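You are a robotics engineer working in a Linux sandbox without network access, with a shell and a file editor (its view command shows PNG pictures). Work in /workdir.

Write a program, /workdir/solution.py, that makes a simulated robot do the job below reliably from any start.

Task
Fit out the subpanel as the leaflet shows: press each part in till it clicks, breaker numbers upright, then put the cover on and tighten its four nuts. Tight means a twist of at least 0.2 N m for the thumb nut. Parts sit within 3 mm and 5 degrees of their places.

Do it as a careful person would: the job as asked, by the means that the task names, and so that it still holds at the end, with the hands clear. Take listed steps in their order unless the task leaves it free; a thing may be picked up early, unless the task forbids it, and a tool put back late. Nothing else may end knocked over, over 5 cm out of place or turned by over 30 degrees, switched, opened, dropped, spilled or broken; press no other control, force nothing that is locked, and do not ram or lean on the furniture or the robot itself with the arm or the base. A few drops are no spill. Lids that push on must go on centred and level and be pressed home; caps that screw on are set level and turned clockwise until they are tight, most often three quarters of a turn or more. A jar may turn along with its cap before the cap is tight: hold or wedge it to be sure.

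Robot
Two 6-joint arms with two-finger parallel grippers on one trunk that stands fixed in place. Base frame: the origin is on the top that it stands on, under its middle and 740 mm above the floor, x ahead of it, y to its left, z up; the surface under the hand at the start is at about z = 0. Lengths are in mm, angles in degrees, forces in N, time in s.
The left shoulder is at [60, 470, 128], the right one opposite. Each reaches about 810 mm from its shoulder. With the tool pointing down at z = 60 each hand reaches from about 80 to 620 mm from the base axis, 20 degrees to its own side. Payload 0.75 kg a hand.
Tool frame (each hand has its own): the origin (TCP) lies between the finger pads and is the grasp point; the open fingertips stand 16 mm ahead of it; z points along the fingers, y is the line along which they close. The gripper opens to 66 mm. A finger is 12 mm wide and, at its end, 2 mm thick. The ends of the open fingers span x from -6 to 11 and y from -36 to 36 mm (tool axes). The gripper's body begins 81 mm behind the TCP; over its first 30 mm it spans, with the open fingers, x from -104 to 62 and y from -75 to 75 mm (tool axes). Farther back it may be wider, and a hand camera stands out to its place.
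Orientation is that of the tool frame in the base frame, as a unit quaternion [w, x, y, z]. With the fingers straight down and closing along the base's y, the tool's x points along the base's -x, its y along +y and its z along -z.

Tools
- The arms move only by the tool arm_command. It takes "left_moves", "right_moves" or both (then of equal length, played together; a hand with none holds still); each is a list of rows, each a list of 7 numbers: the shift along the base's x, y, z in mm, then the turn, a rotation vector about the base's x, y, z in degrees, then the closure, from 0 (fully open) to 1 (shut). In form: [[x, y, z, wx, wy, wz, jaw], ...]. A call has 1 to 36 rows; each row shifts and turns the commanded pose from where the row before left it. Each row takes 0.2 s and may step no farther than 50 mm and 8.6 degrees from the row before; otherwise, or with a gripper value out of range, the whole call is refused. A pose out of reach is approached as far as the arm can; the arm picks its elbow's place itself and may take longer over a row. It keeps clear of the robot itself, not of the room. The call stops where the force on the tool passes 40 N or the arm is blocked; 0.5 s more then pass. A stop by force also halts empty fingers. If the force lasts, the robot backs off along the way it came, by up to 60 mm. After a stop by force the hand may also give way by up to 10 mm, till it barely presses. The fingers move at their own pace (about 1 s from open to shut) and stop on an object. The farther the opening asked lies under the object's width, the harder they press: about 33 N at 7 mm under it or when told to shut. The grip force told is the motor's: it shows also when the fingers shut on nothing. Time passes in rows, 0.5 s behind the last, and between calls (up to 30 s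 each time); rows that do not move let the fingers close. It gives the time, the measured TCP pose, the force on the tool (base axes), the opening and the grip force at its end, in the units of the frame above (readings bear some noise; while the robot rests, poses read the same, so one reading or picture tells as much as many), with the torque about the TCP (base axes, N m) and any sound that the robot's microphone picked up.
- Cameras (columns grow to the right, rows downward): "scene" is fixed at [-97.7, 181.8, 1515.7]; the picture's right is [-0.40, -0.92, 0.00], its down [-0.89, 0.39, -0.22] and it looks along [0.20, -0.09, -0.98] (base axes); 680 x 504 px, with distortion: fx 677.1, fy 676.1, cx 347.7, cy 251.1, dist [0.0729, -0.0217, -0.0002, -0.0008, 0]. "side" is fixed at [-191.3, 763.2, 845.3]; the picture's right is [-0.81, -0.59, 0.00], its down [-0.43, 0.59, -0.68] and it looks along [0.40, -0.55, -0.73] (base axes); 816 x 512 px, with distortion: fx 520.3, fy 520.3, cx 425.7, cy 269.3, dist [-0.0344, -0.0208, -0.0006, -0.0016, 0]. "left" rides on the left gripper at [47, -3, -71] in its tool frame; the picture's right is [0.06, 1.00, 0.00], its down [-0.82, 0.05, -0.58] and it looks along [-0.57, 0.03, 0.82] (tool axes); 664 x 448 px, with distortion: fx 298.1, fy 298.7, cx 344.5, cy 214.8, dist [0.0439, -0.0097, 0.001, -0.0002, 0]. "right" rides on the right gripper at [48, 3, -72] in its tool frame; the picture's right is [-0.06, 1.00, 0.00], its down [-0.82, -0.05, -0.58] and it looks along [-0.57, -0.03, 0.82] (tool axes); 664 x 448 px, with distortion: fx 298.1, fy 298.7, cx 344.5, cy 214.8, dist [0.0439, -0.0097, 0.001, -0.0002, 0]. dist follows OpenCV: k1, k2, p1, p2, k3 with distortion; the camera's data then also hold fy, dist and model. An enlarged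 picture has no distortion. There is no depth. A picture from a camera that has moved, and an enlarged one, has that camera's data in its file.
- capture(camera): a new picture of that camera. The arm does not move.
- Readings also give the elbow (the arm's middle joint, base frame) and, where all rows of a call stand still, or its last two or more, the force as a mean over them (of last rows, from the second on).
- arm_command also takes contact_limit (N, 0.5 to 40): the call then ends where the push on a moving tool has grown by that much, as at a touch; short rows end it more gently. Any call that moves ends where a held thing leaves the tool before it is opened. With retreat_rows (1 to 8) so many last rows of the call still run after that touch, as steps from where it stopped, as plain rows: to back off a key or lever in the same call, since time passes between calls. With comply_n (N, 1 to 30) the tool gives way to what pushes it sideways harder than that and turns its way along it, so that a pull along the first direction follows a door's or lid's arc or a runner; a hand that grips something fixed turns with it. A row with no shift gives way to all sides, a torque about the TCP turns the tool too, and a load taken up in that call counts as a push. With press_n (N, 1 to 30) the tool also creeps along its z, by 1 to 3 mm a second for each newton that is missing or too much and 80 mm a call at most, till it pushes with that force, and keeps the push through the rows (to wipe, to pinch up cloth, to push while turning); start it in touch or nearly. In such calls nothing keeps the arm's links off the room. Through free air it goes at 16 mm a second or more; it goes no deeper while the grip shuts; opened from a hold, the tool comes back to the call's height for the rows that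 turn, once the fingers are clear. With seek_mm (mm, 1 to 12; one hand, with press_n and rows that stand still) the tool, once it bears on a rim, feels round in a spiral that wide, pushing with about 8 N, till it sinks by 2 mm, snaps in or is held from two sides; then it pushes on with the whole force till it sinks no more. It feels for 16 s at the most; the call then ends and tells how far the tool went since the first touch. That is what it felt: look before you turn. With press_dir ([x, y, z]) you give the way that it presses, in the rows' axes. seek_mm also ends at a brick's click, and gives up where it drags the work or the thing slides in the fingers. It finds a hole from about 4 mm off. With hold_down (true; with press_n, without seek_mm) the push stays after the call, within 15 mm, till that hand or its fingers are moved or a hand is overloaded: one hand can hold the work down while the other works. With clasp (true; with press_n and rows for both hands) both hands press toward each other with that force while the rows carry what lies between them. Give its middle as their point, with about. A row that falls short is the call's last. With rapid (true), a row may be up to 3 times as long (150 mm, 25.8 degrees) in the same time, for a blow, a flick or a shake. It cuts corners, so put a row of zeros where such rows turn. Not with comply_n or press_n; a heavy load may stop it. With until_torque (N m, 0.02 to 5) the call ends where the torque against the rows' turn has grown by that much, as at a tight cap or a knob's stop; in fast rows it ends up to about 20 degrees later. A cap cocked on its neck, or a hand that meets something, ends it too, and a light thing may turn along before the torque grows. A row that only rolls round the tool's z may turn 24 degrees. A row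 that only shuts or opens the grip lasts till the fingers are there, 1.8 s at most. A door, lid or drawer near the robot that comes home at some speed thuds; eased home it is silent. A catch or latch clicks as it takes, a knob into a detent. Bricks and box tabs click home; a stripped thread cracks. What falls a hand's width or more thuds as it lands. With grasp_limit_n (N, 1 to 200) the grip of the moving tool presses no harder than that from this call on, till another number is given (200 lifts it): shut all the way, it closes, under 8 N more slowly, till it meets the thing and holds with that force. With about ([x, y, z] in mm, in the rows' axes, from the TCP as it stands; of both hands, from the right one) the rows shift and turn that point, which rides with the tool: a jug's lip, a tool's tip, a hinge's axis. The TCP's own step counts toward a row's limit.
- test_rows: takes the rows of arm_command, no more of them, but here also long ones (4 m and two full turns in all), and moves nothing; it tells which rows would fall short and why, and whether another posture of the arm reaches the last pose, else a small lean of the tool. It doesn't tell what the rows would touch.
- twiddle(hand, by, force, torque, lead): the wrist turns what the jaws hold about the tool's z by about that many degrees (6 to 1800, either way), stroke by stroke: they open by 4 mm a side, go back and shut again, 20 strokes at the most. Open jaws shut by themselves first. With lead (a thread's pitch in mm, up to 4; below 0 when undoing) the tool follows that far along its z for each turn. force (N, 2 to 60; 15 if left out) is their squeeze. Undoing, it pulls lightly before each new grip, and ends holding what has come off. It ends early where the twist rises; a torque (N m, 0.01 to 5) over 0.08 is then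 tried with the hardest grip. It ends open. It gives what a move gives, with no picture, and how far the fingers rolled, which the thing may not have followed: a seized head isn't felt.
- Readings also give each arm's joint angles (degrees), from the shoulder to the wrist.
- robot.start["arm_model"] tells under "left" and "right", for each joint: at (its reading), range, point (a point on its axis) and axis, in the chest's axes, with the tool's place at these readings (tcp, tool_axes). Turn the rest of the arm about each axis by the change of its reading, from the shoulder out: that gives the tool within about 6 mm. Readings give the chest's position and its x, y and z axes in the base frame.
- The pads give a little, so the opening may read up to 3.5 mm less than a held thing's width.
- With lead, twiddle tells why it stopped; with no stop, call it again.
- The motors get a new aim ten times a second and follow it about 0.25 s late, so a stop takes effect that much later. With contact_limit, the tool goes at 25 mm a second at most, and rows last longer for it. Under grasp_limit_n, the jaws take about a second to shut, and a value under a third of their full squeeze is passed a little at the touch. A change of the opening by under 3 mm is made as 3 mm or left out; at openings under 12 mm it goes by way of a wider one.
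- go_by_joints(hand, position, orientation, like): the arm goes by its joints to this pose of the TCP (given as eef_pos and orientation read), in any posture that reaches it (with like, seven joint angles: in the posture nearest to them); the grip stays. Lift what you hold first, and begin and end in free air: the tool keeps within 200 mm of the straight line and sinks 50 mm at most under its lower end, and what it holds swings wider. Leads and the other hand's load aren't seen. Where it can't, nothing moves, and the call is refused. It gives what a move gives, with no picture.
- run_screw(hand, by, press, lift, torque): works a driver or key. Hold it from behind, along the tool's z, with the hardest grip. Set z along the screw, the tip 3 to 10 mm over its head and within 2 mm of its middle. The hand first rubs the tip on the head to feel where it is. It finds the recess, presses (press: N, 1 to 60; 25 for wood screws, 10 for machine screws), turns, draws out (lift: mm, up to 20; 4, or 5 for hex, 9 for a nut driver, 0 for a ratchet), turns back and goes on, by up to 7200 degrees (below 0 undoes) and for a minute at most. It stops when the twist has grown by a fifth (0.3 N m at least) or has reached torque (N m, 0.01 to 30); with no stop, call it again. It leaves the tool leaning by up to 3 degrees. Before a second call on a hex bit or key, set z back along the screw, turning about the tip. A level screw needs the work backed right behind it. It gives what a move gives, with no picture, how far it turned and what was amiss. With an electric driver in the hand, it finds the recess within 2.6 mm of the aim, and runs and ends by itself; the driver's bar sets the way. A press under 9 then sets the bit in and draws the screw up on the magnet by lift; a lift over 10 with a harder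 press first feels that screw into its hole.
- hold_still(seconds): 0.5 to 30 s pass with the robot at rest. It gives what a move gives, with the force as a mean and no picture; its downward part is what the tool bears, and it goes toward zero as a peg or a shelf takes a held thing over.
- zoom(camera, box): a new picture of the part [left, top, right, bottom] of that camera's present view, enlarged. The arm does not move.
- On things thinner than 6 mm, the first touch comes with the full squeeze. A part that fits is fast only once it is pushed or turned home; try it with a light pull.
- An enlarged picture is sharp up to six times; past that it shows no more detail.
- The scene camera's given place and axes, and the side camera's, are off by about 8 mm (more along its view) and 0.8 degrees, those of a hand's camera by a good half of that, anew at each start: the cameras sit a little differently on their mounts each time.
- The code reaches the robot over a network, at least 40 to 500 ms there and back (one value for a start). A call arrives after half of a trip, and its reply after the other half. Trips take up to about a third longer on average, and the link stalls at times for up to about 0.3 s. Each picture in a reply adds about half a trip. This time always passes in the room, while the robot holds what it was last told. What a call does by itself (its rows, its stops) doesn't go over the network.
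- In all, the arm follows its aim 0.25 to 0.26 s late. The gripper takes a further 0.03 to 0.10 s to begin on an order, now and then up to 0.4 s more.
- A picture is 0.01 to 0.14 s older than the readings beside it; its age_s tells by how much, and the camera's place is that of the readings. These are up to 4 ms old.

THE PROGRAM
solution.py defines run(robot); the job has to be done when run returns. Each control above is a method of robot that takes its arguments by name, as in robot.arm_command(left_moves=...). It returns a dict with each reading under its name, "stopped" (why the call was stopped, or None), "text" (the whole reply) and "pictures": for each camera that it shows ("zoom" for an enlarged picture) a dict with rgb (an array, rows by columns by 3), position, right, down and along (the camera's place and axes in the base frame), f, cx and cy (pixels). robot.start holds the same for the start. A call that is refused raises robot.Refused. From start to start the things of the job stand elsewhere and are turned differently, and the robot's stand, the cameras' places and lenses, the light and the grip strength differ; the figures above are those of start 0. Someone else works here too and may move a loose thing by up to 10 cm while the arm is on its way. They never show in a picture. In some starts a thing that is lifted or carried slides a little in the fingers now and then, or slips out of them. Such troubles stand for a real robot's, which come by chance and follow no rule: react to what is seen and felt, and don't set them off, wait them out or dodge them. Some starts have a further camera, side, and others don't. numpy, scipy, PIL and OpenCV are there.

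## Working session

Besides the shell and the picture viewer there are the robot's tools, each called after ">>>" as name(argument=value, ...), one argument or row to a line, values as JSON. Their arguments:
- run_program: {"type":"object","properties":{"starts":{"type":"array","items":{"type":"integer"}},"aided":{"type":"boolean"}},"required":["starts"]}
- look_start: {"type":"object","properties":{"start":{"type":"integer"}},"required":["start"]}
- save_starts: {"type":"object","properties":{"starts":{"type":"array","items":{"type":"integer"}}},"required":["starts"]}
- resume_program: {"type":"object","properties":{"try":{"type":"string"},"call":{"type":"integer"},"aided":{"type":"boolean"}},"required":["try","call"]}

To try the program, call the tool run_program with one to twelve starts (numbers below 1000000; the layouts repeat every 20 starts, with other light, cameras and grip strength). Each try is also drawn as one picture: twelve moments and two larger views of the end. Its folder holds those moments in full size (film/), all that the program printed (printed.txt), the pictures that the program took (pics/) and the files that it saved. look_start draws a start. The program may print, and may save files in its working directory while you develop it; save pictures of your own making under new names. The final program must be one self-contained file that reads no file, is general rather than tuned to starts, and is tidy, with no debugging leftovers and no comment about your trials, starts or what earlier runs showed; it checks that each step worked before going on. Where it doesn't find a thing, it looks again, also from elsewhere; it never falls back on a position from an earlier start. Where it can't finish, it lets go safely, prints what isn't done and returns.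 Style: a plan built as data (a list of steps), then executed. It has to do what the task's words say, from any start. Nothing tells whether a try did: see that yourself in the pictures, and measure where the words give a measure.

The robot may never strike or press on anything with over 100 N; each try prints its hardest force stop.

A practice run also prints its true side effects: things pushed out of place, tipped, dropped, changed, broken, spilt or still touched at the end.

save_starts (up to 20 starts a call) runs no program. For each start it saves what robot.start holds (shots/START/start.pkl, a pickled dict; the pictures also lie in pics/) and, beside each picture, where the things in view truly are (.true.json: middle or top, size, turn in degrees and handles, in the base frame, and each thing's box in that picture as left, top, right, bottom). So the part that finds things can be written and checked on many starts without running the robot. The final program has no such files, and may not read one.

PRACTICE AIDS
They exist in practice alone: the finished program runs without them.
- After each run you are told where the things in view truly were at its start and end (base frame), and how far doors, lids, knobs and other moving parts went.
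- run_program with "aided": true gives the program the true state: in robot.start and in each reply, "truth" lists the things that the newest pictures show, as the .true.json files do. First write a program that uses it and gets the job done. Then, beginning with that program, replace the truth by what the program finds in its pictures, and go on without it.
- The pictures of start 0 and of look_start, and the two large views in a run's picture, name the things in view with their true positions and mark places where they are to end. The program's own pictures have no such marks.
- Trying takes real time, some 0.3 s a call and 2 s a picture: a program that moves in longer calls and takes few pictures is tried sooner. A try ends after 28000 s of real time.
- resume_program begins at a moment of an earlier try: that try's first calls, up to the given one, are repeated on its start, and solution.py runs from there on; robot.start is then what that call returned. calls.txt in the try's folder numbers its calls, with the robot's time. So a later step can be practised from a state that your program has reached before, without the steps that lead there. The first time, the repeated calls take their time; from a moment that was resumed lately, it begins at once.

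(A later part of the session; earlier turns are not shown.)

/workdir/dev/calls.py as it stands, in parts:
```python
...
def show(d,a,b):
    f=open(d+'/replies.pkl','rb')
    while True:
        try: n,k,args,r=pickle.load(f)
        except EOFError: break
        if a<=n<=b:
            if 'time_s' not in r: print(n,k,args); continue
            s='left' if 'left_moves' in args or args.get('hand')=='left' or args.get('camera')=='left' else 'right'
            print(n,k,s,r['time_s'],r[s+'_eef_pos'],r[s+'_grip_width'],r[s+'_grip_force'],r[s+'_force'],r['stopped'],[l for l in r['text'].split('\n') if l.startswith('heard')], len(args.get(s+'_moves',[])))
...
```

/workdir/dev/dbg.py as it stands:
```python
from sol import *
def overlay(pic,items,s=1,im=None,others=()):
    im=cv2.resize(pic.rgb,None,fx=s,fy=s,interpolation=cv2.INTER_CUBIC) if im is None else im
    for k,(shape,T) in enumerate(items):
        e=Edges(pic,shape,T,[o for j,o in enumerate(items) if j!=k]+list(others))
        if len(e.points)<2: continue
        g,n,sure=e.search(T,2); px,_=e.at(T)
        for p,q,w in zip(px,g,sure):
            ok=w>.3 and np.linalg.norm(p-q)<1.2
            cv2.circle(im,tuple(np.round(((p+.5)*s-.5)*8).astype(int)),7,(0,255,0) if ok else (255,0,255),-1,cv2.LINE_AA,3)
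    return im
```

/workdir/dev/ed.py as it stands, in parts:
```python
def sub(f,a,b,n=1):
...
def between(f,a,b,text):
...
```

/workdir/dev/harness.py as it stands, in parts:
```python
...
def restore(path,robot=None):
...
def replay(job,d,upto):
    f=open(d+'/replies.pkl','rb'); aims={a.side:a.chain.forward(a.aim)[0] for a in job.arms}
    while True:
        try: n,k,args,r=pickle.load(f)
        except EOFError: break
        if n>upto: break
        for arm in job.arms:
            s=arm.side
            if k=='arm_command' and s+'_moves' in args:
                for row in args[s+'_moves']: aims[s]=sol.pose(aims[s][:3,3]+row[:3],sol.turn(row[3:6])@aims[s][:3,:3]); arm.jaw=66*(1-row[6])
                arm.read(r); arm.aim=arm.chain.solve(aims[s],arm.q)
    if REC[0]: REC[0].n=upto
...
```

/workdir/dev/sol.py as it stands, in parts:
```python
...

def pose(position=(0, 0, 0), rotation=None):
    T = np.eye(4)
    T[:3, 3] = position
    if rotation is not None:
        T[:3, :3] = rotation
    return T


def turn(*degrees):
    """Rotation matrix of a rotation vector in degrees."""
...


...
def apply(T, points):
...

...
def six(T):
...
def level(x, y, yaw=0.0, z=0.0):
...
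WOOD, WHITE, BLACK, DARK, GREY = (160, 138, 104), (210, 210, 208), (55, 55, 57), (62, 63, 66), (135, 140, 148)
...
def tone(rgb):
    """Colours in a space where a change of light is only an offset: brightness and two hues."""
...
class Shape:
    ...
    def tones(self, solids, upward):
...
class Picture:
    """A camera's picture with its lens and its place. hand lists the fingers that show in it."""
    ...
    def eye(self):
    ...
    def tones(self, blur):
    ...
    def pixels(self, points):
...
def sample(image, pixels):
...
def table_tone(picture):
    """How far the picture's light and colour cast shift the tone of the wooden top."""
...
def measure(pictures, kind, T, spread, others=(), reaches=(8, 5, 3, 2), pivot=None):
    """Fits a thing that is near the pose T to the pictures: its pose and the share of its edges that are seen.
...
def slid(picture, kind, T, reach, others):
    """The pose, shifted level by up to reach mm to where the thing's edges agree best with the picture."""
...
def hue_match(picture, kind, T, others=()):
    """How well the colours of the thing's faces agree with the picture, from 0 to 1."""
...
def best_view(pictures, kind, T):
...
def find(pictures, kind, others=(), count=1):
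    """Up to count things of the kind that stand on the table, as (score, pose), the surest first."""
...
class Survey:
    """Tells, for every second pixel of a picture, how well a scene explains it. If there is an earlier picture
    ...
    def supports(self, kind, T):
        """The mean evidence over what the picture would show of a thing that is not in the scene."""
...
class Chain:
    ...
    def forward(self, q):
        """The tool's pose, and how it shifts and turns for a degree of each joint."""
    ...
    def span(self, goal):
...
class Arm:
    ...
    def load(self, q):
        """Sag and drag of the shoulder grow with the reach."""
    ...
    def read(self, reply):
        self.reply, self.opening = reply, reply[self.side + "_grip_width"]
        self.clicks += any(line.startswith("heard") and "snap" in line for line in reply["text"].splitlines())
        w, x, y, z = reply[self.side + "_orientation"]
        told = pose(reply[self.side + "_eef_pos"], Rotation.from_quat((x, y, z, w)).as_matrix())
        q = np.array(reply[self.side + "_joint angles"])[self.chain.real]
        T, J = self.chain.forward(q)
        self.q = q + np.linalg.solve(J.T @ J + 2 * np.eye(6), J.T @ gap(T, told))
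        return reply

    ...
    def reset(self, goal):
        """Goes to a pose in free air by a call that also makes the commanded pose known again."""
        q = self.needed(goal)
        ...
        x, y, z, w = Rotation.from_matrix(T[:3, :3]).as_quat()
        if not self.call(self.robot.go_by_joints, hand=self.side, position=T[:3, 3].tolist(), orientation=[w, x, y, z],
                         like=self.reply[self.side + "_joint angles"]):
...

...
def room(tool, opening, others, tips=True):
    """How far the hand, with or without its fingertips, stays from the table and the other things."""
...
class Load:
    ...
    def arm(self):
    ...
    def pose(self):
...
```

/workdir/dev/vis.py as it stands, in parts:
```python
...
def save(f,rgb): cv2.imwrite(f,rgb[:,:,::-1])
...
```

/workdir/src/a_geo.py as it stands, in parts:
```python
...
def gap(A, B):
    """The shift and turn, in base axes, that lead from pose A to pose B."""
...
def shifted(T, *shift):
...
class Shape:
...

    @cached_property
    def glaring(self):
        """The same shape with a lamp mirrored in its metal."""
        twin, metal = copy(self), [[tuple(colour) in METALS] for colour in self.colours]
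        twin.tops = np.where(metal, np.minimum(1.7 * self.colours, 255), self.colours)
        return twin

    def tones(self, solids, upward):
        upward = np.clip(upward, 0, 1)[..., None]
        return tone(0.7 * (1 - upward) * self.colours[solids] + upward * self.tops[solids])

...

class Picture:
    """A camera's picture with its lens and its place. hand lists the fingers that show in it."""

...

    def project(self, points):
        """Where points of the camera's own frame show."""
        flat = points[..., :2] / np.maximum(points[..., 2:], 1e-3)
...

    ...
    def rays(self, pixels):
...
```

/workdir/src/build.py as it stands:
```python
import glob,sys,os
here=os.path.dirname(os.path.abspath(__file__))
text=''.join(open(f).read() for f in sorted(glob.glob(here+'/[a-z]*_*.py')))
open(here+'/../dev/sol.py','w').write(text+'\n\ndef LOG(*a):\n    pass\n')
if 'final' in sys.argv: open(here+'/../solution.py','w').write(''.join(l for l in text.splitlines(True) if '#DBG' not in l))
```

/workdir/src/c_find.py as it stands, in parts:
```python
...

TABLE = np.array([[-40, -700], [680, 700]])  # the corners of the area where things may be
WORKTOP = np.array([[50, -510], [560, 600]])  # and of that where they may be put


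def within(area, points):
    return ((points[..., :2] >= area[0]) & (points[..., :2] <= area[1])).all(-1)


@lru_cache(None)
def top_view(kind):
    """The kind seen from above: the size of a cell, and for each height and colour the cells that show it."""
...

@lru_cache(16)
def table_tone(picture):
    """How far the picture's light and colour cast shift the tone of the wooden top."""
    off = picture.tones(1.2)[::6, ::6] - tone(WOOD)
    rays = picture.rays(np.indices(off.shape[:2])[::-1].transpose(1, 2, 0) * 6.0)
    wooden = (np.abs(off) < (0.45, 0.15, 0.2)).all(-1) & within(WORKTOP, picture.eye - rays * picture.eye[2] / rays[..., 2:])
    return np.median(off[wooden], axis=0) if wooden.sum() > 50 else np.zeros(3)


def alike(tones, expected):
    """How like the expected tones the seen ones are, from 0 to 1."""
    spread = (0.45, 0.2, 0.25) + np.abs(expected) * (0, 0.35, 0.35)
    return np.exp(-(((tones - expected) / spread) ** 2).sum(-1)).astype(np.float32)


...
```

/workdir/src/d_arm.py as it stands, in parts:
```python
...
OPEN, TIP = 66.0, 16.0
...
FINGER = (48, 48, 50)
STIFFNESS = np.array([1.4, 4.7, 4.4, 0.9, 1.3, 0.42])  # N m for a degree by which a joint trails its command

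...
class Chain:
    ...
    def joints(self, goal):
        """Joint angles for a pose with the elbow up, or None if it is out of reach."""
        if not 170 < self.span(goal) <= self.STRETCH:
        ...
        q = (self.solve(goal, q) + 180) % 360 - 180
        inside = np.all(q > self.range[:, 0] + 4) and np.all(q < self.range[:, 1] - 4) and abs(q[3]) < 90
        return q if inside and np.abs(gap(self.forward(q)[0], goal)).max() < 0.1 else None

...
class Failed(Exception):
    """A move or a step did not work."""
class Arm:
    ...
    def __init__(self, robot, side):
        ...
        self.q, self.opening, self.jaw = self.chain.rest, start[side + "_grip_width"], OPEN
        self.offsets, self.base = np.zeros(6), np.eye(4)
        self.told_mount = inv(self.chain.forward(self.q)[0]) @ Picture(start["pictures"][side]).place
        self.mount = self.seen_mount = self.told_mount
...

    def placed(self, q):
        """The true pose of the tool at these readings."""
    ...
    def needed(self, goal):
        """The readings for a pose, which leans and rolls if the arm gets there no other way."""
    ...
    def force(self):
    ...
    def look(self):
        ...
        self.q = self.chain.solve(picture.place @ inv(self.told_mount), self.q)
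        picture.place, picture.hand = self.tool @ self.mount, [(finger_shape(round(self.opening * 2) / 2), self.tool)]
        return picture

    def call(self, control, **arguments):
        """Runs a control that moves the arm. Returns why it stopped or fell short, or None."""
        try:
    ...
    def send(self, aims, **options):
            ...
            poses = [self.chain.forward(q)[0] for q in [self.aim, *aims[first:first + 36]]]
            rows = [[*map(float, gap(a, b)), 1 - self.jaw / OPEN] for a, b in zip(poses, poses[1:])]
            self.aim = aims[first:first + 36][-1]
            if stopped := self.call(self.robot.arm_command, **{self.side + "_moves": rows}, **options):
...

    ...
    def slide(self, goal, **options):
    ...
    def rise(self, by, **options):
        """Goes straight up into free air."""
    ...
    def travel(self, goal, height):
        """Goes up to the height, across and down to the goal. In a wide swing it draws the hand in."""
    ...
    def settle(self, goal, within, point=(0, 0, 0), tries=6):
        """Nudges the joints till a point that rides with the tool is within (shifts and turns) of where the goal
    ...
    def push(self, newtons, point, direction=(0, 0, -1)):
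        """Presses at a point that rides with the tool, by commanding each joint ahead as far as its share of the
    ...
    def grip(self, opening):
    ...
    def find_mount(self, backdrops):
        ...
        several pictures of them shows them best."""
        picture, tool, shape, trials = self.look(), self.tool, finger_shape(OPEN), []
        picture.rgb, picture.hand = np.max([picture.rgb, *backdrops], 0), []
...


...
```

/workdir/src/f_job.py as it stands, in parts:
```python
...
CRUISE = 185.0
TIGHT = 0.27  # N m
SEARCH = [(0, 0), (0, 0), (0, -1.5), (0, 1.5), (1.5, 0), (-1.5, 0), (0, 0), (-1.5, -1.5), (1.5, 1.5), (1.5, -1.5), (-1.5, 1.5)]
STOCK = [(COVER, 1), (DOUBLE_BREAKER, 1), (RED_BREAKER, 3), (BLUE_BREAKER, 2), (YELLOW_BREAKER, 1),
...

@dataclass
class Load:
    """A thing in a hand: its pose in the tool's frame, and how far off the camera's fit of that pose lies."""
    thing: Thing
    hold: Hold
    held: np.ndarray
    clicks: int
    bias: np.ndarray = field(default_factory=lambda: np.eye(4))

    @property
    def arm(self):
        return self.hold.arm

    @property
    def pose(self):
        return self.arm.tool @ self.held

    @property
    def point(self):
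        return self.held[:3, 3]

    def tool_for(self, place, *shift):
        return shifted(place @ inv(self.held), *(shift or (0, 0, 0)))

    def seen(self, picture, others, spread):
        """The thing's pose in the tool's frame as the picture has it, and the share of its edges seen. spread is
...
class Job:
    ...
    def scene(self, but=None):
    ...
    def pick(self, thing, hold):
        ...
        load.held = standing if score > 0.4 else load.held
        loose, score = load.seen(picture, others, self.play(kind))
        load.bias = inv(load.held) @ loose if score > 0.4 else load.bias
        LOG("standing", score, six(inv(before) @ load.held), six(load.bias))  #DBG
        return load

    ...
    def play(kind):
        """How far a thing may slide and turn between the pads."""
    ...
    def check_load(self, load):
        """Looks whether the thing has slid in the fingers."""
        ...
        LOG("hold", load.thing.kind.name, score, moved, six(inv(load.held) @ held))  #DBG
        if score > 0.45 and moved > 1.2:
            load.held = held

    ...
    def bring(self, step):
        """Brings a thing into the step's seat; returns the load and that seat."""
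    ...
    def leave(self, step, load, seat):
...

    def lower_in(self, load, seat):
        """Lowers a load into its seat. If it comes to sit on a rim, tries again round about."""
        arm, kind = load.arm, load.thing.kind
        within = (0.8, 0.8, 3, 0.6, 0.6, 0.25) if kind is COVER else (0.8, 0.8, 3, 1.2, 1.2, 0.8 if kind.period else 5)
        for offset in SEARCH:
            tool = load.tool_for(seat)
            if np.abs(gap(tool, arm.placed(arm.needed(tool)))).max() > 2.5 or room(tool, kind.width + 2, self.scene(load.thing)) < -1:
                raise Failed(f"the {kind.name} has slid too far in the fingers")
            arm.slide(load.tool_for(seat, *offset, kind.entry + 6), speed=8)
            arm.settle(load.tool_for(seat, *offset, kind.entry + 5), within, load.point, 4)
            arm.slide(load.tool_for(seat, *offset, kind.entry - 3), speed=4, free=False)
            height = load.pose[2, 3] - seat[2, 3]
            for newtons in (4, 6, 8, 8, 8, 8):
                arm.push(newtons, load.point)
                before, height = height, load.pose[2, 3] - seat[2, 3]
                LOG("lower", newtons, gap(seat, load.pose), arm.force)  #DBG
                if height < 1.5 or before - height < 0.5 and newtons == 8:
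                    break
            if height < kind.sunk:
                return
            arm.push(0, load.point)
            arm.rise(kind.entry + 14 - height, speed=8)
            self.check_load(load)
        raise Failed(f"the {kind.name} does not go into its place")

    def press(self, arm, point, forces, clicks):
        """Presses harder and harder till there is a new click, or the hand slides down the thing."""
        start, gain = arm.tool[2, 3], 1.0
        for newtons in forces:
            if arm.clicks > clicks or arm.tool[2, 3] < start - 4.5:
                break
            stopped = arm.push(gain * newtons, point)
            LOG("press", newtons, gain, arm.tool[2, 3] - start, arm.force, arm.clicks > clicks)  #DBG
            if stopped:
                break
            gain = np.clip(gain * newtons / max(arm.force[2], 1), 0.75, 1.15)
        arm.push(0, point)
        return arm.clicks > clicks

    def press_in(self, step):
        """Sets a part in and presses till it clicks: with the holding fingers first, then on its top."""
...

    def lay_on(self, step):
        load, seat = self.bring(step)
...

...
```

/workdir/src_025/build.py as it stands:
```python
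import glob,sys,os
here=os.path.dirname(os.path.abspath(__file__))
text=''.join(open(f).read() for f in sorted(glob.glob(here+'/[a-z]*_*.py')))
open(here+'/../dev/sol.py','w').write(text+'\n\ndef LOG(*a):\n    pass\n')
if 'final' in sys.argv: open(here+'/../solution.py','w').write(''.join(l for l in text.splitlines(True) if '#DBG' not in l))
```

```bash
cd /workdir && sed -n 326,356p runs/029_start31/log.txt | cut -c1-260; ls runs/029_start31 | grep -v ck_; cat dev/t_insp.py; cat dev/drops.py; cat dev/ed.py
```

```text
#437 route cover left True tilt 0.26 0.7 2.54 [281.92 439.68   7.1 ] [287.1  100.12   0.99]
#440 reset [ 0.22 -0.34  0.12  0.04 -0.44 -0.21] [ 1.68  1.02  3.09 -0.01 -0.35  0.34]
#441 spot cover 0.81 0.5 [ 1.69 -0.12  0.93 -0.23  0.23  0.02]
#442 settle left [ 0.6  -1.    0.83 -0.08  0.1  -0.09]
#443 settle left [-0.15  0.48 -1.18 -0.04  0.13  0.17]
#444 gripped cover 11.5 [-1.09 -0.44 -0.09  0.15 -0.13  0.43]
#445 standing 0.79 [ 0.16 -2.14  0.02 -0.01  0.01  0.16] [ 0.07  0.56  0.56 -0.02  0.34 -0.09]
#446 >> arm_command stopped in row 9 (left hand): the held thing left the tool; the commanded pose is now the measured one ['stopped in row 9 (left hand): the held thing left the tool; the commanded pose is now the measured one']
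#446 FAILED cover the left hand lost what it held
#450 reset [-0.06 -0.56 -0.66  0.03  0.15 -0.18] [-0.1  -0.18 -0.98  0.02  0.03  0.03]
#450 checkpoint failed
#465 lost ['cover']
#465 lead cover 0.34 [282.28 476.92   7.61]
#471 inspect cover 3 [(0.31, 0), (-0.08, 0), (-0.48, 0), (-0.48, 0), (-0.48, 0), (-0.41, 0)]
#477 inspect cover 3 [(-0.43, 0)]
#483 inspect cover 3 [(0.18, 0), (-0.21, 0)]
#621 FAILED cover no cover in sight
#624 checkpoint failed
#639 lost ['cover']
#639 lead cover 0.34 [282.28 476.92   7.61]
#645 inspect cover 3 [(0.16, 0), (-0.22, 0), (-0.52, 0), (-0.53, 0), (-0.53, 0), (-0.49, 0), (-0.6, 0)]
#651 inspect cover 3 [(-0.41, 0)]
#657 inspect cover 3 [(0.3, 0), (-0.08, 0)]
#795 FAILED cover no cover in sight
#795 checkpoint failed
#795 FAILED cover no cover in sight
#795 checkpoint failed
#795 FAILED cover no cover in sight
#795 checkpoint failed
#795 GAVE UP cover
calls.txt
film
film.png
insp_0199.png
insp_0471.png
insp_0477.png
insp_0483.png
insp_0645.png
insp_0651.png
insp_0657.png
insp_199.pkl
insp_471.pkl
insp_477.pkl
insp_483.pkl
insp_645.pkl
insp_651.pkl
insp_657.pkl
log.txt
look_193.pkl
look_465.pkl
look_639.pkl
pics
printed.txt
replies.pkl
solution.py
from harness import *
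from sol import *
import glob,sys
def evid(p,kind,T,others):
    s=Survey(p,others); ev=s.evidence(kind); sh=kind.shape
    pts,nr,so=apply(T,sh.skin[0]),sh.skin[1]@T[:3,:3].T,sh.skin[2]
    f=np.maximum((nr*unit(p.eye-pts)).sum(1),0)*p.shows(pts,[(sh,T),*others])
    px=np.clip(p.pixels(pts)/2+.5,0,np.array(s.depth.shape[::-1])-1).astype(int)
    return (f*ev[px[:,1],px[:,0],so]).sum()/max(f.sum(),1)
for f in sorted(glob.glob(sys.argv[1]+'/insp_*.pkl')):
    kind,guesses,others,pics,T,ok=restore(f)
    if not ok: continue
    sc=measure(pics,kind,T,(6,6,6,10,10,10),others,(3,2))[1]
    print(f[5:],kind.name,fallen(T),T[:3,3].round(),'edges',round(sc,2),'each',[round(float(measure([p],kind,T,(1,1,1,1,1,1),others,(3,2))[1]),2) for p in pics],'hue',np.array([hue_match(p,kind,T,others) for p in pics]),'ev',np.array([evid(p,kind,T,others) for p in pics]))
"""dev only: drops each part once on purpose, and draws what the search makes of it."""
from harness import *
import sol, dbg, vis
from sol import *
from harness import LOG
STATE={'armed':False,'job':None,'rng':None,'seat':None,'modes':None}
_send=Arm.send; _glide=Arm.glide; _inspect=Job.inspect; _close=Job.close_views; _over=Job.overview
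def glide(self,goal,scene,cargo=()):
    job=STATE['job']
    STATE['now']=bool(STATE['armed'] and len(cargo) and np.linalg.norm((goal@job.load.held)[:2,3]-STATE['seat'][:2,3])<15)
    try: return _glide(self,goal,scene,cargo)
    finally: STATE['now']=False
def send(self,aims,**o):
    if not STATE.get('now'): return _send(self,aims,**o)
    job,rng=STATE['job'],STATE['rng']; STATE['now']=STATE['armed']=False
    P=np.array([(inv(job.panel.pose)@self.placed(q)@job.load.held)[:3,3] for q in aims])
    out=np.maximum(np.abs(P[:,0])-118,np.abs(P[:,1])-148)
    mode=rng.choice(STATE['modes'])
    wall=int(np.argmax(out<0))
    k={'wall':wall-1+rng.integers(-1,1),'in':rng.integers(wall,max(len(aims)-3,wall+1)),'any':rng.integers(2,len(aims)-2)}[mode]
    k=int(np.clip(k,1,len(aims)-3)); LOG('DROP',job.load.thing.kind.name,mode,P[k+1])
    _send(self,aims[:k][:-1][:max(k-3,0)]) if k>33 else None
    first=max(k-3,0) if k>33 else 0
    part=aims[first:k+3]; poses=[self.chain.forward(q)[0] for q in [self.aim,*part]]
    rows=[[*map(float,gap(a,b)),1.0 if i+first<k else max(0,1-(self.holding+10)/OPEN)] for i,(a,b) in enumerate(zip(poses,poses[1:]))]
    self.aim=part[-1]; self.holding=0.0; self.jaw=min(self.opening+10,OPEN)
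    self.call(self.robot.arm_command,**{self.side+'_moves':rows})
    raise Failed('dropped on purpose')
LAST={}
def close_views(self,*a):
    LAST['pics']=_close(self,*a); return LAST['pics']
def slim(pics):
    return pics
def overview(self):
    pics=_over(self)
    if self.first_pictures:
        slim(self.first_pictures)
        with open(f'look_{REC[0].n}.pkl','wb') as f: P(f).dump((self,pics))
    return pics
def sheet(thing,pics,others,title,ok):
    ims=[]
    for p in pics:
        c=apply(thing.pose,thing.kind.shape.centre); r=int(np.clip(thing.kind.shape.radius*p.scale(pose(c))*1.3,50,300)); 
        im=dbg.overlay(p,[(thing.kind.shape,thing.pose)],2,others=others); u=np.clip(p.pixels(c),0,p.size).astype(int)*2+600
        im=cv2.resize(cv2.copyMakeBorder(im,600,600,600,600,0)[u[1]-2*r:u[1]+2*r,u[0]-2*r:u[0]+2*r],(200,200),interpolation=cv2.INTER_AREA); ims.append(im)
    while len(ims)<3: ims.append(np.zeros((200,200,3),np.uint8))
    im=np.hstack(ims); cv2.putText(im,title,(3,14),0,.5,(0,255,0) if ok else (255,0,0),2); return im
def inspect(self,thing,guesses):
    old=thing.pose; ok=_inspect(self,thing,guesses); n=REC[0].n
    with open(f'insp_{n}.pkl','wb') as f: P(f).dump((thing.kind,guesses,self.scene(thing),slim(LAST['pics']),thing.pose,ok))
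    shown=Thing(thing.kind,thing.pose if ok else guesses[0])
    vis.save(f'insp_{n:04d}.png',sheet(shown,LAST['pics'],self.scene(thing),f'{os.getcwd().split("_")[-1]} #{n} {thing.kind.name} f{fallen(shown.pose)}',ok))
    return ok
Arm.send,Arm.glide,Job.inspect,Job.close_views,Job.overview=send,glide,inspect,close_views,overview
def arm_for(job,step,seed,modes=('wall','wall','in','any')):
    STATE.update(armed=True,job=job,rng=np.random.default_rng(seed),seat=job.panel.pose@step.seat,modes=modes)
def sub(f,a,b,n=1):
    f='/workdir/src/'+f
    s=open(f).read(); assert s.count(a)>=1,(f,a); assert n!=1 or s.count(a)==1,(f,a,s.count(a)); open(f,'w').write(s.replace(a,b))
def between(f,a,b,text):
    f='/workdir/src/'+f
    s=open(f).read(); i=s.index(a); j=s.index(b,i+1) if b else len(s); open(f,'w').write(s[:i]+text+s[j:])
```

```bash
cd /workdir && cat > /tmp/v.py <<'E'
import sys; sys.path.insert(0,'dev')
from harness import *
from sol import *
import dbg,vis
kind,guesses,others,pics,T,ok=restore('runs/029_start31/insp_471.pkl')
job,ov=restore('runs/029_start31/look_465.pkl')
print([six(g).round(0) for g in guesses])
ims=[cv2.resize(dbg.overlay(p,[(kind.shape,guesses[0])],1,others=others),(500,337)) for p in pics]
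p=best_view(ov,kind,guesses[0]); ims.append(cv2.resize(dbg.overlay(p,[(kind.shape,guesses[0])],1,others=others),(500,337)))
vis.save('/tmp/a.png',np.vstack([np.hstack(ims[:2]),np.hstack(ims[2:])]))
print([(s,six(T).round(0)) for s,T in find(ov,kind,others,2)])
E
python /tmp/v.py
```

```text
[array([304., 417.,  12.,  -2.,  -3.,   7.]), array([ 306.,  415.,   14.,    6.,   -4., -175.]), array([291., 391.,  58.,  19.,   5.,  13.]), array([295., 440.,  58., -19.,  17., -79.]), array([287., 431.,  78.,  27.,  16., 100.]), array([343., 392.,  31.,  11.,  -1., -83.])]
[(np.float64(0.7947197960627468), array([313., 421.,   0.,   0.,   0.,   6.])), (np.float64(0.029415385532325602), array([632., 268.,   0.,   0.,   0., -81.]))]
```

View /tmp/a.png

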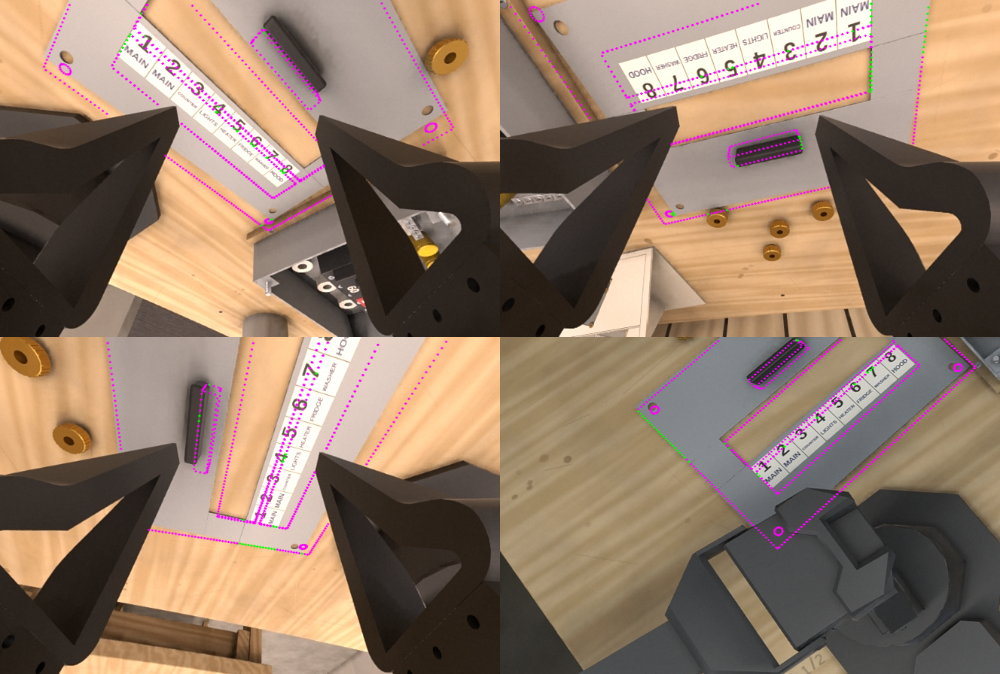

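```bash
cd /workdir && cat > /tmp/v.py <<'E'
import sys; sys.path.insert(0,'dev')
from harness import *
from sol import *
for n in (471,483,645,657):
    kind,guesses,others,pics,T,ok=restore(f'runs/029_start31/insp_{n}.pkl')
    for T in guesses[:2]:
        T = slid(pics[len(pics) // 2], kind, T, 12, others)
        T, score = measure(pics, kind, T, (6, 6, 6, 10, 10, 10), others, (18, 12, 8, 5, 3, 2))
        print(n,six(T).round(1),round(score,2),np.array([hue_match(p,kind,T,others) for p in pics]),np.array([Survey(p,others).supports(kind,T) for p in pics]))
print([table_tone(p) for p in pics], tone(WOOD), tone(SHEET),tone(WHITE))
p=pics[0]; T=level(313,421,6)
pts=apply(T,[(80,80,2),(80,-80,2),(-90,0,2),(-5,0,0),(-5,40,0)])
for p in pics: print(sample(p.tones(1.2),p.pixels(pts))-table_tone(p), sample(p.rgb,p.pixels(pts)).tolist())
E
python /tmp/v.py
```

```text
471 [314.8 420.5   0.9  -0.3   0.2   6.3] 0.85 [0.41 0.27 0.8 ] [-0.76 -1.13  0.2 ]
471 [ 304.5  419.4    1.4    0.4   -0.6 -173.8] 0.47 [0.28 0.18 0.65] [-0.95 -1.25  0.01]
483 [314.9 420.6   0.6  -0.3   0.1   6.3] 0.93 [0.33 0.26 0.59] [-0.95 -1.14 -0.31]
483 [ 304.7  419.7    1.    -0.2   -0.7 -173.7] 0.49 [0.23 0.19 0.47] [-1.11 -1.23 -0.51]
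645 [314.7 420.5   0.7  -0.3   0.2   6.3] 0.83 [0.3  0.24 0.72] [-1.01 -1.21 -0.02]
645 [ 304.2  419.5    2.5    7.3   -0.5 -173.6] 0.41 [0.22 0.17 0.57] [-1.19 -1.29 -0.22]
657 [314.9 420.5   0.8  -0.2   0.1   6.2] 0.86 [0.37 0.29 0.79] [-0.84 -1.07  0.16]
657 [ 304.7  419.6    1.1    0.    -0.7 -173.8] 0.48 [0.26 0.21 0.64] [-1.03 -1.17 -0.05]
[array([ 0.12, -0.01, -0.13], dtype=float32), array([ 0.12, -0.02, -0.16], dtype=float32), array([0.17, 0.03, 0.03], dtype=float32)] [2.99 0.09 0.26] [ 3.04 -0.03 -0.08] [3.25 0.   0.01]
[[3.   0.07 0.2 ]
 [2.96 0.06 0.2 ]
 [3.08 0.07 0.2 ]
 [3.04 0.16 0.44]
 [3.01 0.18 0.47]] [[180, 164, 154], [168, 154, 145], [209, 190, 181], [233, 184, 136], [227, 174, 123]]
[[2.33 0.12 0.29]
 [2.94 0.08 0.23]
 [3.06 0.09 0.24]
 [3.03 0.18 0.48]
 [3.   0.2  0.52]] [[52, 44, 39], [162, 148, 139], [203, 184, 174], [229, 179, 130], [223, 171, 119]]
[[2.4  0.05 0.08]
 [2.94 0.03 0.05]
 [2.71 0.05 0.08]
 [3.02 0.13 0.29]
 [2.99 0.15 0.33]] [[66, 57, 52], [174, 159, 151], [95, 82, 73], [246, 192, 143], [237, 182, 129]]
```

```bash
cd /workdir && cat > /tmp/v.py <<'E'
import sys; sys.path.insert(0,'dev')
from harness import *
from sol import *
import glob,json
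from PIL import Image
for s in (31,33,36):
  for side in ('left','right'):
    T=[]
    for f in sorted(glob.glob(f'runs/029_start{s}/pics/*_{side}.png'))[:70]:
        d=json.load(open(f[:-3]+'json')); d['rgb']=np.array(Image.open(f).convert('RGB'))
        if 'f' not in d: print(d.keys()); break
        T.append(table_tone(Picture(d)))
    T=np.array(T); print(s,side,len(T),'first',T[0],T[1],'first9',np.median(T[:9],0),*[np.percentile(T[:,k],[0,10,50,90,100]) for k in range(3)])
E
python /tmp/v.py
```

```text
31 left 70 first [ 0.05 -0.02 -0.17] [ 0.08 -0.01 -0.14] first9 [ 0.06 -0.02 -0.16] [-0.13 -0.07  0.1   0.16  0.2 ] [-0.03 -0.02  0.03  0.06  0.07] [-0.18 -0.16 -0.04  0.06  0.06]
31 right 70 first [ 0.09 -0.02 -0.03] [ 0.11 -0.02 -0.03] first9 [ 0.08 -0.02 -0.03] [-0.04  0.04  0.09  0.14  0.22] [-0.03 -0.02 -0.02 -0.02 -0.  ] [-0.05 -0.04 -0.03 -0.02 -0.01]
33 left 70 first [ 0.08 -0.02 -0.03] [ 0.11 -0.02 -0.03] first9 [ 0.09 -0.02 -0.03] [-0.31 -0.    0.11  0.16  0.22] [-0.04 -0.02 -0.02 -0.01 -0.01] [-0.1  -0.04 -0.03 -0.03 -0.02]
33 right 40 first [ 0.04  0.   -0.02] [ 0.14 -0.   -0.02] first9 [ 0.04 -0.   -0.02] [-0.33  0.01  0.1   0.15  0.2 ] [-0.07 -0.01 -0.    0.    0.  ] [-0.19 -0.04 -0.02 -0.01 -0.01]
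36 left 33 first [ 0.03 -0.   -0.02] [ 0.09 -0.   -0.02] first9 [ 0.1  -0.   -0.02] [-0.06  0.    0.1   0.16  0.19] [-0.01 -0.01 -0.    0.    0.01] [-0.04 -0.03 -0.02 -0.01  0.01]
36 right 22 first [ 0.04  0.01 -0.02] [ 0.09  0.01 -0.02] first9 [ 0.08  0.01 -0.02] [-0.04 -0.02  0.05  0.11  0.19] [0.   0.   0.01 0.01 0.02] [-0.04 -0.03 -0.02 -0.    0.  ]
```

```bash
cd /workdir && cp -r src src_029 && python - <<'E'
import sys; sys.path.insert(0,'dev')
from ed import *
between('c_find.py','    wooden = (np.abs(off)','\n\ndef alike','''    off = off[(np.abs(off) < (0.45, 0.15, 0.22)).all(-1) & within(WORKTOP, picture.eye - rays * picture.eye[2] / rays[..., 2:])]
    return np.median(off[off[:, 2] > np.percentile(off[:, 2], 85) - 0.07], axis=0) if len(off) > 50 else np.zeros(3)
''')
sub('c_find.py','''shift the tone of the wooden top."""''','''shift the tone of the wooden top, which is the yellowest wide face."""''')
E
python src/build.py; python /tmp/v.py
```

```text
31 left 70 first [0.1  0.07 0.08] [0.08 0.07 0.08] first9 [0.11 0.07 0.08] [-0.16  0.05  0.13  0.18  0.2 ] [-0.03  0.07  0.07  0.07  0.07] [-0.18  0.07  0.07  0.08  0.1 ]
31 right 70 first [ 0.1  -0.02 -0.02] [ 0.12 -0.02 -0.03] first9 [ 0.1  -0.02 -0.03] [-0.03  0.05  0.11  0.16  0.23] [-0.02 -0.02 -0.02 -0.02  0.09] [-0.05 -0.04 -0.03 -0.02  0.11]
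33 left 70 first [ 0.09 -0.01 -0.02] [ 0.12 -0.01 -0.02] first9 [ 0.1  -0.01 -0.02] [-0.25  0.02  0.12  0.18  0.22] [-0.02 -0.02 -0.02 -0.01 -0.01] [-0.04 -0.04 -0.03 -0.02 -0.01]
33 right 40 first [ 0.05  0.   -0.01] [ 0.14 -0.   -0.02] first9 [ 0.07  0.   -0.02] [-0.34  0.03  0.13  0.17  0.25] [-0.07 -0.    0.    0.    0.01] [-0.2  -0.02 -0.01 -0.01  0.  ]
36 left 33 first [ 0.05  0.   -0.01] [ 0.1  -0.   -0.02] first9 [ 0.12 -0.   -0.02] [-0.05  0.01  0.12  0.16  0.2 ] [-0.01 -0.   -0.    0.    0.01] [-0.03 -0.02 -0.02 -0.    0.01]
36 right 22 first [ 0.06  0.01 -0.01] [ 0.11  0.01 -0.01] first9 [ 0.09  0.01 -0.02] [-0.04 -0.01  0.08  0.13  0.2 ] [0.   0.01 0.01 0.01 0.02] [-0.03 -0.02 -0.01  0.    0.01]
```

```bash
cd /workdir && sed -n 770,775p runs/029_start39/calls.txt | cut -c1-300; cat > /tmp/a.py <<'E'
import sys; sys.path.insert(0,'dev')
from harness import *
from sol import *
d='runs/029_start39'; side='left'
job,_=restore(f'{d}/ck_674.pkl'); arm=job.arms[0]
R=[];f=open(d+'/replies.pkl','rb')
while True:
    try: R.append(pickle.load(f))
    except EOFError: break
for dp,dr in ((9,9),(1,1),(2,2),(1,2),(2,1),(1,9),(9,1)):
    aim=arm.chain.forward(arm.aim)[0]; out=[]
    for n,k,args,r in R:
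        if n<=674 or n>780: continue
        if k=='go_by_joints' and args['hand']==side:
            w,x,y,z=args['orientation']; aim=pose(args['position'],Rotation.from_quat((x,y,z,w)).as_matrix())
        elif k=='arm_command' and side+'_moves' in args:
            for row in args[side+'_moves']: aim=pose(aim[:3,3]+np.round(row[:3],dp),turn(np.round(row[3:6],dr))@aim[:3,:3])
        else: continue
        arm.read(r)
        if n in(717,730,742,755,768,776): out.append(round(float(arm.chain.span(aim)-arm.chain.span(arm.chain.forward(arm.q)[0])),1))
    print(dp,dr,out)
for n,k,args,r in R:
    if n in (773,775): print(np.array(args['left_moves']),{a:b for a,b in args.items() if a!='left_moves'}, r['text'][-300:])
E
python /tmp/a.py
```

```text
770 1560.1 s arm_command
771 1562.9 s arm_command
772 1564.3 s arm_command
773 1567.3 s arm_command
774 1568.5 s arm_command
775 1571.4 s arm_command
9 9 [0.8, 0.2, -0.6, -1.1, -1.5, -2.8]
1 1 [3.0, 2.3, 1.3, 0.8, 0.5, -0.2]
2 2 [0.7, 0.0, -0.8, -1.3, -1.7, -3.1]
1 2 [0.6, 0.7, 0.5, 0.6, 1.0, 0.0]
2 1 [3.1, 1.6, -0.0, -1.2, -2.2, -3.3]
1 9 [0.6, 0.8, 0.7, 0.8, 1.2, 0.4]
9 1 [3.1, 1.7, 0.0, -1.1, -2.2, -3.4]
[[ 5.95  5.27  8.82 -0.3  -0.24 -4.84  1.  ]
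 [-0.96  0.17 -0.68  0.01 -0.19 -7.38  1.  ]
 [-0.43  0.1  -0.3   0.11 -0.17 -7.38  1.  ]
 [-0.02 -0.04 -0.    0.12 -0.19 -7.38  1.  ]
 [ 0.71 -0.88 -8.07  0.66  0.34 -6.7   1.  ]
 [-0.05 -0.01 -0.02  0.07 -0.1  -7.38  1.  ]
 [-0.04 -0.01 -0.01  0.07 -0.11 -7.38  1.  ]
 [-0.08  0.04 -0.03  0.08 -0.1  -7.38  1.  ]
 [-0.04  0.03  0.   -0.   -0.05 -3.12  1.  ]
 [-0.02  0.01  0.   -0.01 -0.02 -1.17  1.  ]] {'until_torque': 0.27} dth: 54.2
right_grip_force: 0.1
right_joint angles: [-6.2, -16.5, 0.0, 96.9, -0.5, 98.9, -7.5]
right_elbow: [32.0, -466.9, 432.9]
left joints allow a turn about the tool's z of: [140.0, -200.0]
chest position: [-0.0, -0.0, 127.9]
chest axes: [[1.0, 0.0, 0.0001], [0.0, 1.0, 0.0], [-0.0001, 0.0, 1.0]]
[[-4.72 -4.68  8.95 -0.13 -0.29  5.43  0.43]
 [-0.93  0.53 -0.68 -0.39 -0.03  7.3   0.43]
 [-0.35  0.28 -0.27 -0.21  0.12  7.3   0.43]
 [ 0.04  0.02  0.01 -0.18  0.14  7.3   0.43]
 [ 0.75 -0.84 -8.06  0.44  0.59  6.63  0.43]
 [ 0.01  0.04 -0.   -0.1   0.08  7.31  0.43]
 [ 0.01  0.04  0.   -0.11  0.08  7.3   0.43]
 [-0.02  0.08 -0.01 -0.09  0.09  7.31  0.43]
 [-0.02  0.05  0.01 -0.06  0.    3.12  0.43]
 [-0.01  0.02  0.   -0.03 -0.01  1.17  0.43]] {} grip_width: 54.2
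right_grip_force: 0.1
right_joint angles: [-6.2, -16.5, 0.0, 96.9, -0.5, 98.9, -7.5]
right_elbow: [32.0, -466.9, 432.9]
left joints allow a turn about the tool's z of: [200.0, -140.0]
chest position: [-0.0, -0.0, 127.9]
chest axes: [[1.0, 0.0, 0.0], [0.0, 1.0, 0.0], [0.0, 0.0, 1.0]]
```

```bash
cd /workdir && python - <<'E'
import sys; sys.path.insert(0,'dev')
from ed import *
# rounding
sub('d_arm.py','''            rows = [[*map(float, gap(a, b)), 1 - self.jaw / OPEN] for a, b in zip(poses, poses[1:])]
''','''            totals = np.cumsum([self.residue, *(gap(a, b) for a, b in zip(poses, poses[1:]))], axis=0)
            sent = np.round(totals / GRAIN) * GRAIN
            self.residue = totals[-1] - sent[-1]
            rows = [[*map(float, step.round(2)), 1 - self.jaw / OPEN] for step in np.diff([0 * GRAIN, *sent[1:]], axis=0)]
''')
sub('d_arm.py','''STIFFNESS = np''','''GRAIN = np.repeat([0.1, 0.01], 3)  # of a row's numbers; what rounding drops is carried over to the next row
STIFFNESS = np''')
sub('d_arm.py','''        self.offsets, self.base = np.zeros(6), np.eye(4)
''','''        self.offsets, self.base, self.residue, self.tints = np.zeros(6), np.eye(4), np.zeros(6), []
''')
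# wrist singularity
sub('d_arm.py','''and abs(q[3]) < 90
''','''and abs(q[3]) < 90 and q[4] > 18
''')
sub('d_arm.py','with the elbow up, or None','with the elbow up and the wrist bent, or None')
# tint
sub('d_arm.py','''self.tool)]
        return picture
''','''self.tool)]
        self.tints = [*self.tints, picture.tint][:9]
        picture.tint = np.median(self.tints, axis=0)
        return picture
''')
between('c_find.py','@lru_cache(16)\ndef table_tone','def alike','')
between('c_find.py','TABLE = np.array','@lru_cache(None)\ndef top_view','')
sub('c_find.py','table_tone(picture)','picture.tint',3)
sub('a_geo.py','''class Picture:
''','''TABLE = np.array([[-40, -700], [680, 700]])  # the corners of the area where things may be
WORKTOP = np.array([[50, -510], [560, 600]])  # and of that where they may be put


def within(area, points):
    return ((points[..., :2] >= area[0]) & (points[..., :2] <= area[1])).all(-1)


class Picture:
''')
sub('a_geo.py','''    def project(self, points):
''','''    @cached_property
    def tint(self):
        """How far light and colour cast shift the tone of the wooden top, which is the yellowest wide face."""
        off = self.tones(1.2)[::6, ::6] - tone(WOOD)
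        rays = self.rays(np.indices(off.shape[:2])[::-1].transpose(1, 2, 0) * 6.0)
        off = off[(np.abs(off) < (0.45, 0.15, 0.22)).all(-1) & within(WORKTOP, self.eye - rays * self.eye[2] / rays[..., 2:])]
        return np.median(off[off[:, 2] > np.percentile(off[:, 2], 85) - 0.07], axis=0) if len(off) > 50 else np.zeros(3)

    def project(self, points):
''')
E
grep -n "table_tone" src/*.py dev/*.py; sed -n 1,8p src/c_find.py
```

```text
dev/sol.py:545:def table_tone(picture):
dev/sol.py:561:    return picture.inside(pixels) * alike(sample(picture.tones(1.2), pixels) - table_tone(picture), expected)
dev/sol.py:632:    yellowness = (sample(picture.tones(1.2), ring) - table_tone(picture) - tone(WOOD))[:, 2] if len(ring) else np.zeros(1)
dev/sol.py:672:        self.picture, self.scene, self.seen = picture, scene, seen - table_tone(picture)
dev/sol_025.py:468:def table_tone(picture):
dev/sol_025.py:478:    off = picture.sample(picture.tones(1.2), pixels) - table_tone(picture) - colour
dev/t_col.py:22:            v=np.median(pic.sample(pic.tones(1.2),pic.pixels(P)).reshape(-1,3),0)-table_tone(pic)
dev/t_col.py:28:    print(i,table_tone(pics[0]),np.array([table_tone(p)[0] for p in pics[1:]]))


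# ---------------------------------------------------------------- finding things

@lru_cache(None)
def top_view(kind):
    """The kind seen from above: the size of a cell, and for each height and colour the cells that show it."""
    points = kind.shape.points
```

```bash
cd /workdir && python - <<'E'
import sys; sys.path.insert(0,'dev')
from ed import *
sub('d_arm.py','picture, tool, shape, trials = self.look(), self.tool','picture, tool, shape, trials = copy(self.look()), self.tool')
between('f_job.py','SEARCH = [','STOCK =','')
between('f_job.py','@dataclass\nclass Load','    @property\n    def arm','''@dataclass
class Load:
    """A thing in a hand."""
    thing: Thing
    hold: Hold
    held: np.ndarray  # its pose in the tool's frame
    clicks: int  # that the arm had heard before
    bias: np.ndarray = field(default_factory=lambda: np.eye(4))  # how far off the camera's fit of that pose lies
    score: float = 0.0  # of that fit
    rims: list = field(default_factory=list)  # the offsets from its seat at which it did not go in

''')
sub('f_job.py','''    def tool_for(self, place, *shift):
''','''    @property
    def clicked(self):
        return self.arm.clicks > self.clicks

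    @property
    def offset(self):
        """The offset from its seat at which it is now likeliest to go in."""
        spots = np.mgrid[-4:4.1:0.25, -4:4.1:0.25].reshape(2, -1).T
        chances = [1 - 0.45 * np.exp(-((spots - rim) ** 2).sum(1) / 2) for rim in self.rims]
        return spots[np.prod([np.exp(-(spots ** 2).sum(1) / 4), *chances], axis=0).argmax()]

    def tool_for(self, place, *shift):
''')
sub('f_job.py','''        loose, score = load.seen(picture, others, self.play(kind))
        load.bias = inv(load.held) @ loose if score > 0.4 else load.bias
        LOG("standing", score,''','''        loose, load.score = load.seen(picture, others, self.play(kind))
        load.bias = inv(load.held) @ loose if load.score > 0.4 else load.bias
        LOG("standing", load.score,''')
sub('f_job.py','''        if score > 0.45 and moved > 1.2:
''','''        if score > 0.45 and moved > np.interp(min(score, load.score), (0.6, 0.8), (3.6, 1.2)):
''')
between('f_job.py','    def lower_in(','    def lay_on(','''    def lower_in(self, load, seat):
        """Lowers a load into its seat. If it comes to sit on a rim, tries again round about."""
        arm, kind = load.arm, load.thing.kind
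        within = (0.8, 0.8, 3, 0.6, 0.6, 0.25) if kind is COVER else (0.8, 0.8, 3, 1.2, 1.2, 0.8 if kind.period else 5)
        while len(load.rims) < 22:
            tool, offset = load.tool_for(seat), load.offset
            if np.abs(gap(tool, arm.placed(arm.needed(tool)))).max() > 2.5 or room(tool, kind.width + 2, self.scene(load.thing)) < -1:
                raise Failed(f"the {kind.name} has slid too far in the fingers")
            arm.slide(load.tool_for(seat, *offset, kind.entry + 6), speed=8)
            arm.settle(load.tool_for(seat, *offset, kind.entry + 5), within, load.point, 4)
            load.rims.append(gap(seat, load.pose)[:2])
            arm.slide(load.tool_for(seat, *offset, kind.entry - 3), speed=4, free=False)
            height = load.pose[2, 3] - seat[2, 3]
            for newtons in (4, 6, 8, 8, 8, 8):
                arm.push(newtons, load.point)
                before, height = height, load.pose[2, 3] - seat[2, 3]
                LOG("lower", newtons, gap(seat, load.pose), arm.force, offset)  #DBG
                if height < 1.5 or before - height < 0.5 and newtons == 8:
                    break
            if load.clicked or height + min(load.bias[2, 3], 0) * (kind is NUT) < kind.sunk:
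                return
            self.back_out(load, seat)
        raise Failed(f"the {kind.name} does not go into its place")

    def back_out(self, load, seat):
        """Lifts a load off the rim of its seat."""
        x, y, height = gap(seat, load.pose)[:3]
        load.rims.append((x, y))
        load.arm.push(0, load.point)
        load.arm.rise(load.thing.kind.entry + 14 - height, speed=8)
        self.check_load(load)

    @staticmethod
    def press(load, point, forces):
        """Presses harder and harder till the thing clicks or the hand slides down it; returns whether either happened."""
        arm, start, gain = load.arm, load.arm.tool[2, 3], 1.0
        for newtons in forces:
            if load.clicked or arm.tool[2, 3] < start - 4.5:
                break
            stopped = arm.push(gain * newtons, point)
            LOG("press", newtons, gain, arm.tool[2, 3] - start, arm.force, load.clicked)  #DBG
            if stopped:
                break
            gain = np.clip(gain * newtons / max(arm.force[2], 1), 0.75, 1.15)
        gave = arm.tool[2, 3] < start - 4.5
        arm.push(0, point)
        return load.clicked or gave

    def press_on_top(self, load):
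        """Presses a thing that sits in its place with the fingertips."""
        arm, kind, tips = load.arm, load.thing.kind, pose((3.5, 0, TIP))
        on_top = pose(load.thing.pose[:3, 3] + (0, 0, kind.top), (load.thing.pose @ load.hold.grasp)[:3, :3]) @ inv(tips)
        arm.travel(shifted(on_top, 0, 0, 16), 0 if np.linalg.norm(gap(arm.tool, on_top)[:2]) < 20 else CRUISE)
        arm.grip(kind.straddle)
        arm.slide(shifted(on_top, 0, 0, 9), speed=8)
        arm.settle(shifted(on_top, 0, 0, 8), (1.3, 1.3, 3, 3, 3, 5), tips[:3, 3], 3)
        arm.slide(shifted(on_top, 0, 0, -3), speed=4, free=False)
        self.press(load, tips[:3, 3], (20, 30, 37, 44))

    def press_in(self, step):
        """Sets a part in and presses till it clicks: with the holding fingers first, then on its top."""
        if step not in self.placed:
            load, seat = self.bring(step)
            for _ in range(2):
                if self.press(load, load.point, (19, 28, 35)):
                    break
                self.back_out(load, seat)
                self.lower_in(load, seat)
            self.leave(step, load, seat)
            load.arm.push(0, load.point)
            load.arm.grip(step.kind.width + 10)
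        load = self.placed[step]
        for _ in range(2):
            if not load.clicked:
                self.press_on_top(load)
        load.arm.rise(45, speed=15)
        if not load.clicked:
            self.take_back(step)
            raise Failed(f"the {step.kind.name} did not click")

    def take_back(self, step):
        """Counts a thing that has not taken in its place as loose again."""
        thing = self.placed.pop(step).thing
        thing.fitted, thing.lost = False, True

''')
E
grep -n "def bring" -A14 src/f_job.py
```

```text
400:    def bring(self, step):
401-        """Brings a thing into the step's seat; returns the load and that seat."""
402-        load, seat = self.fetch(step.kind, self.panel.pose @ step.seat)
403-        self.carry(load, shifted(seat, *step.beside, 0), step.kind.entry + 20)
404-        if any(step.beside):
405-            load.arm.slide(load.tool_for(seat, *step.beside, step.kind.entry + 11), speed=10)
406-        self.lower_in(load, seat)
407-        return load, seat
408-
409-    def leave(self, step, load, seat):
410-        load.thing.pose, load.thing.fitted = seat, True
411-        self.load, self.placed[step] = None, load
412-
413-    def lower_in(self, load, seat):
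414-        """Lowers a load into its seat. If it comes to sit on a rim, tries again round about."""
```

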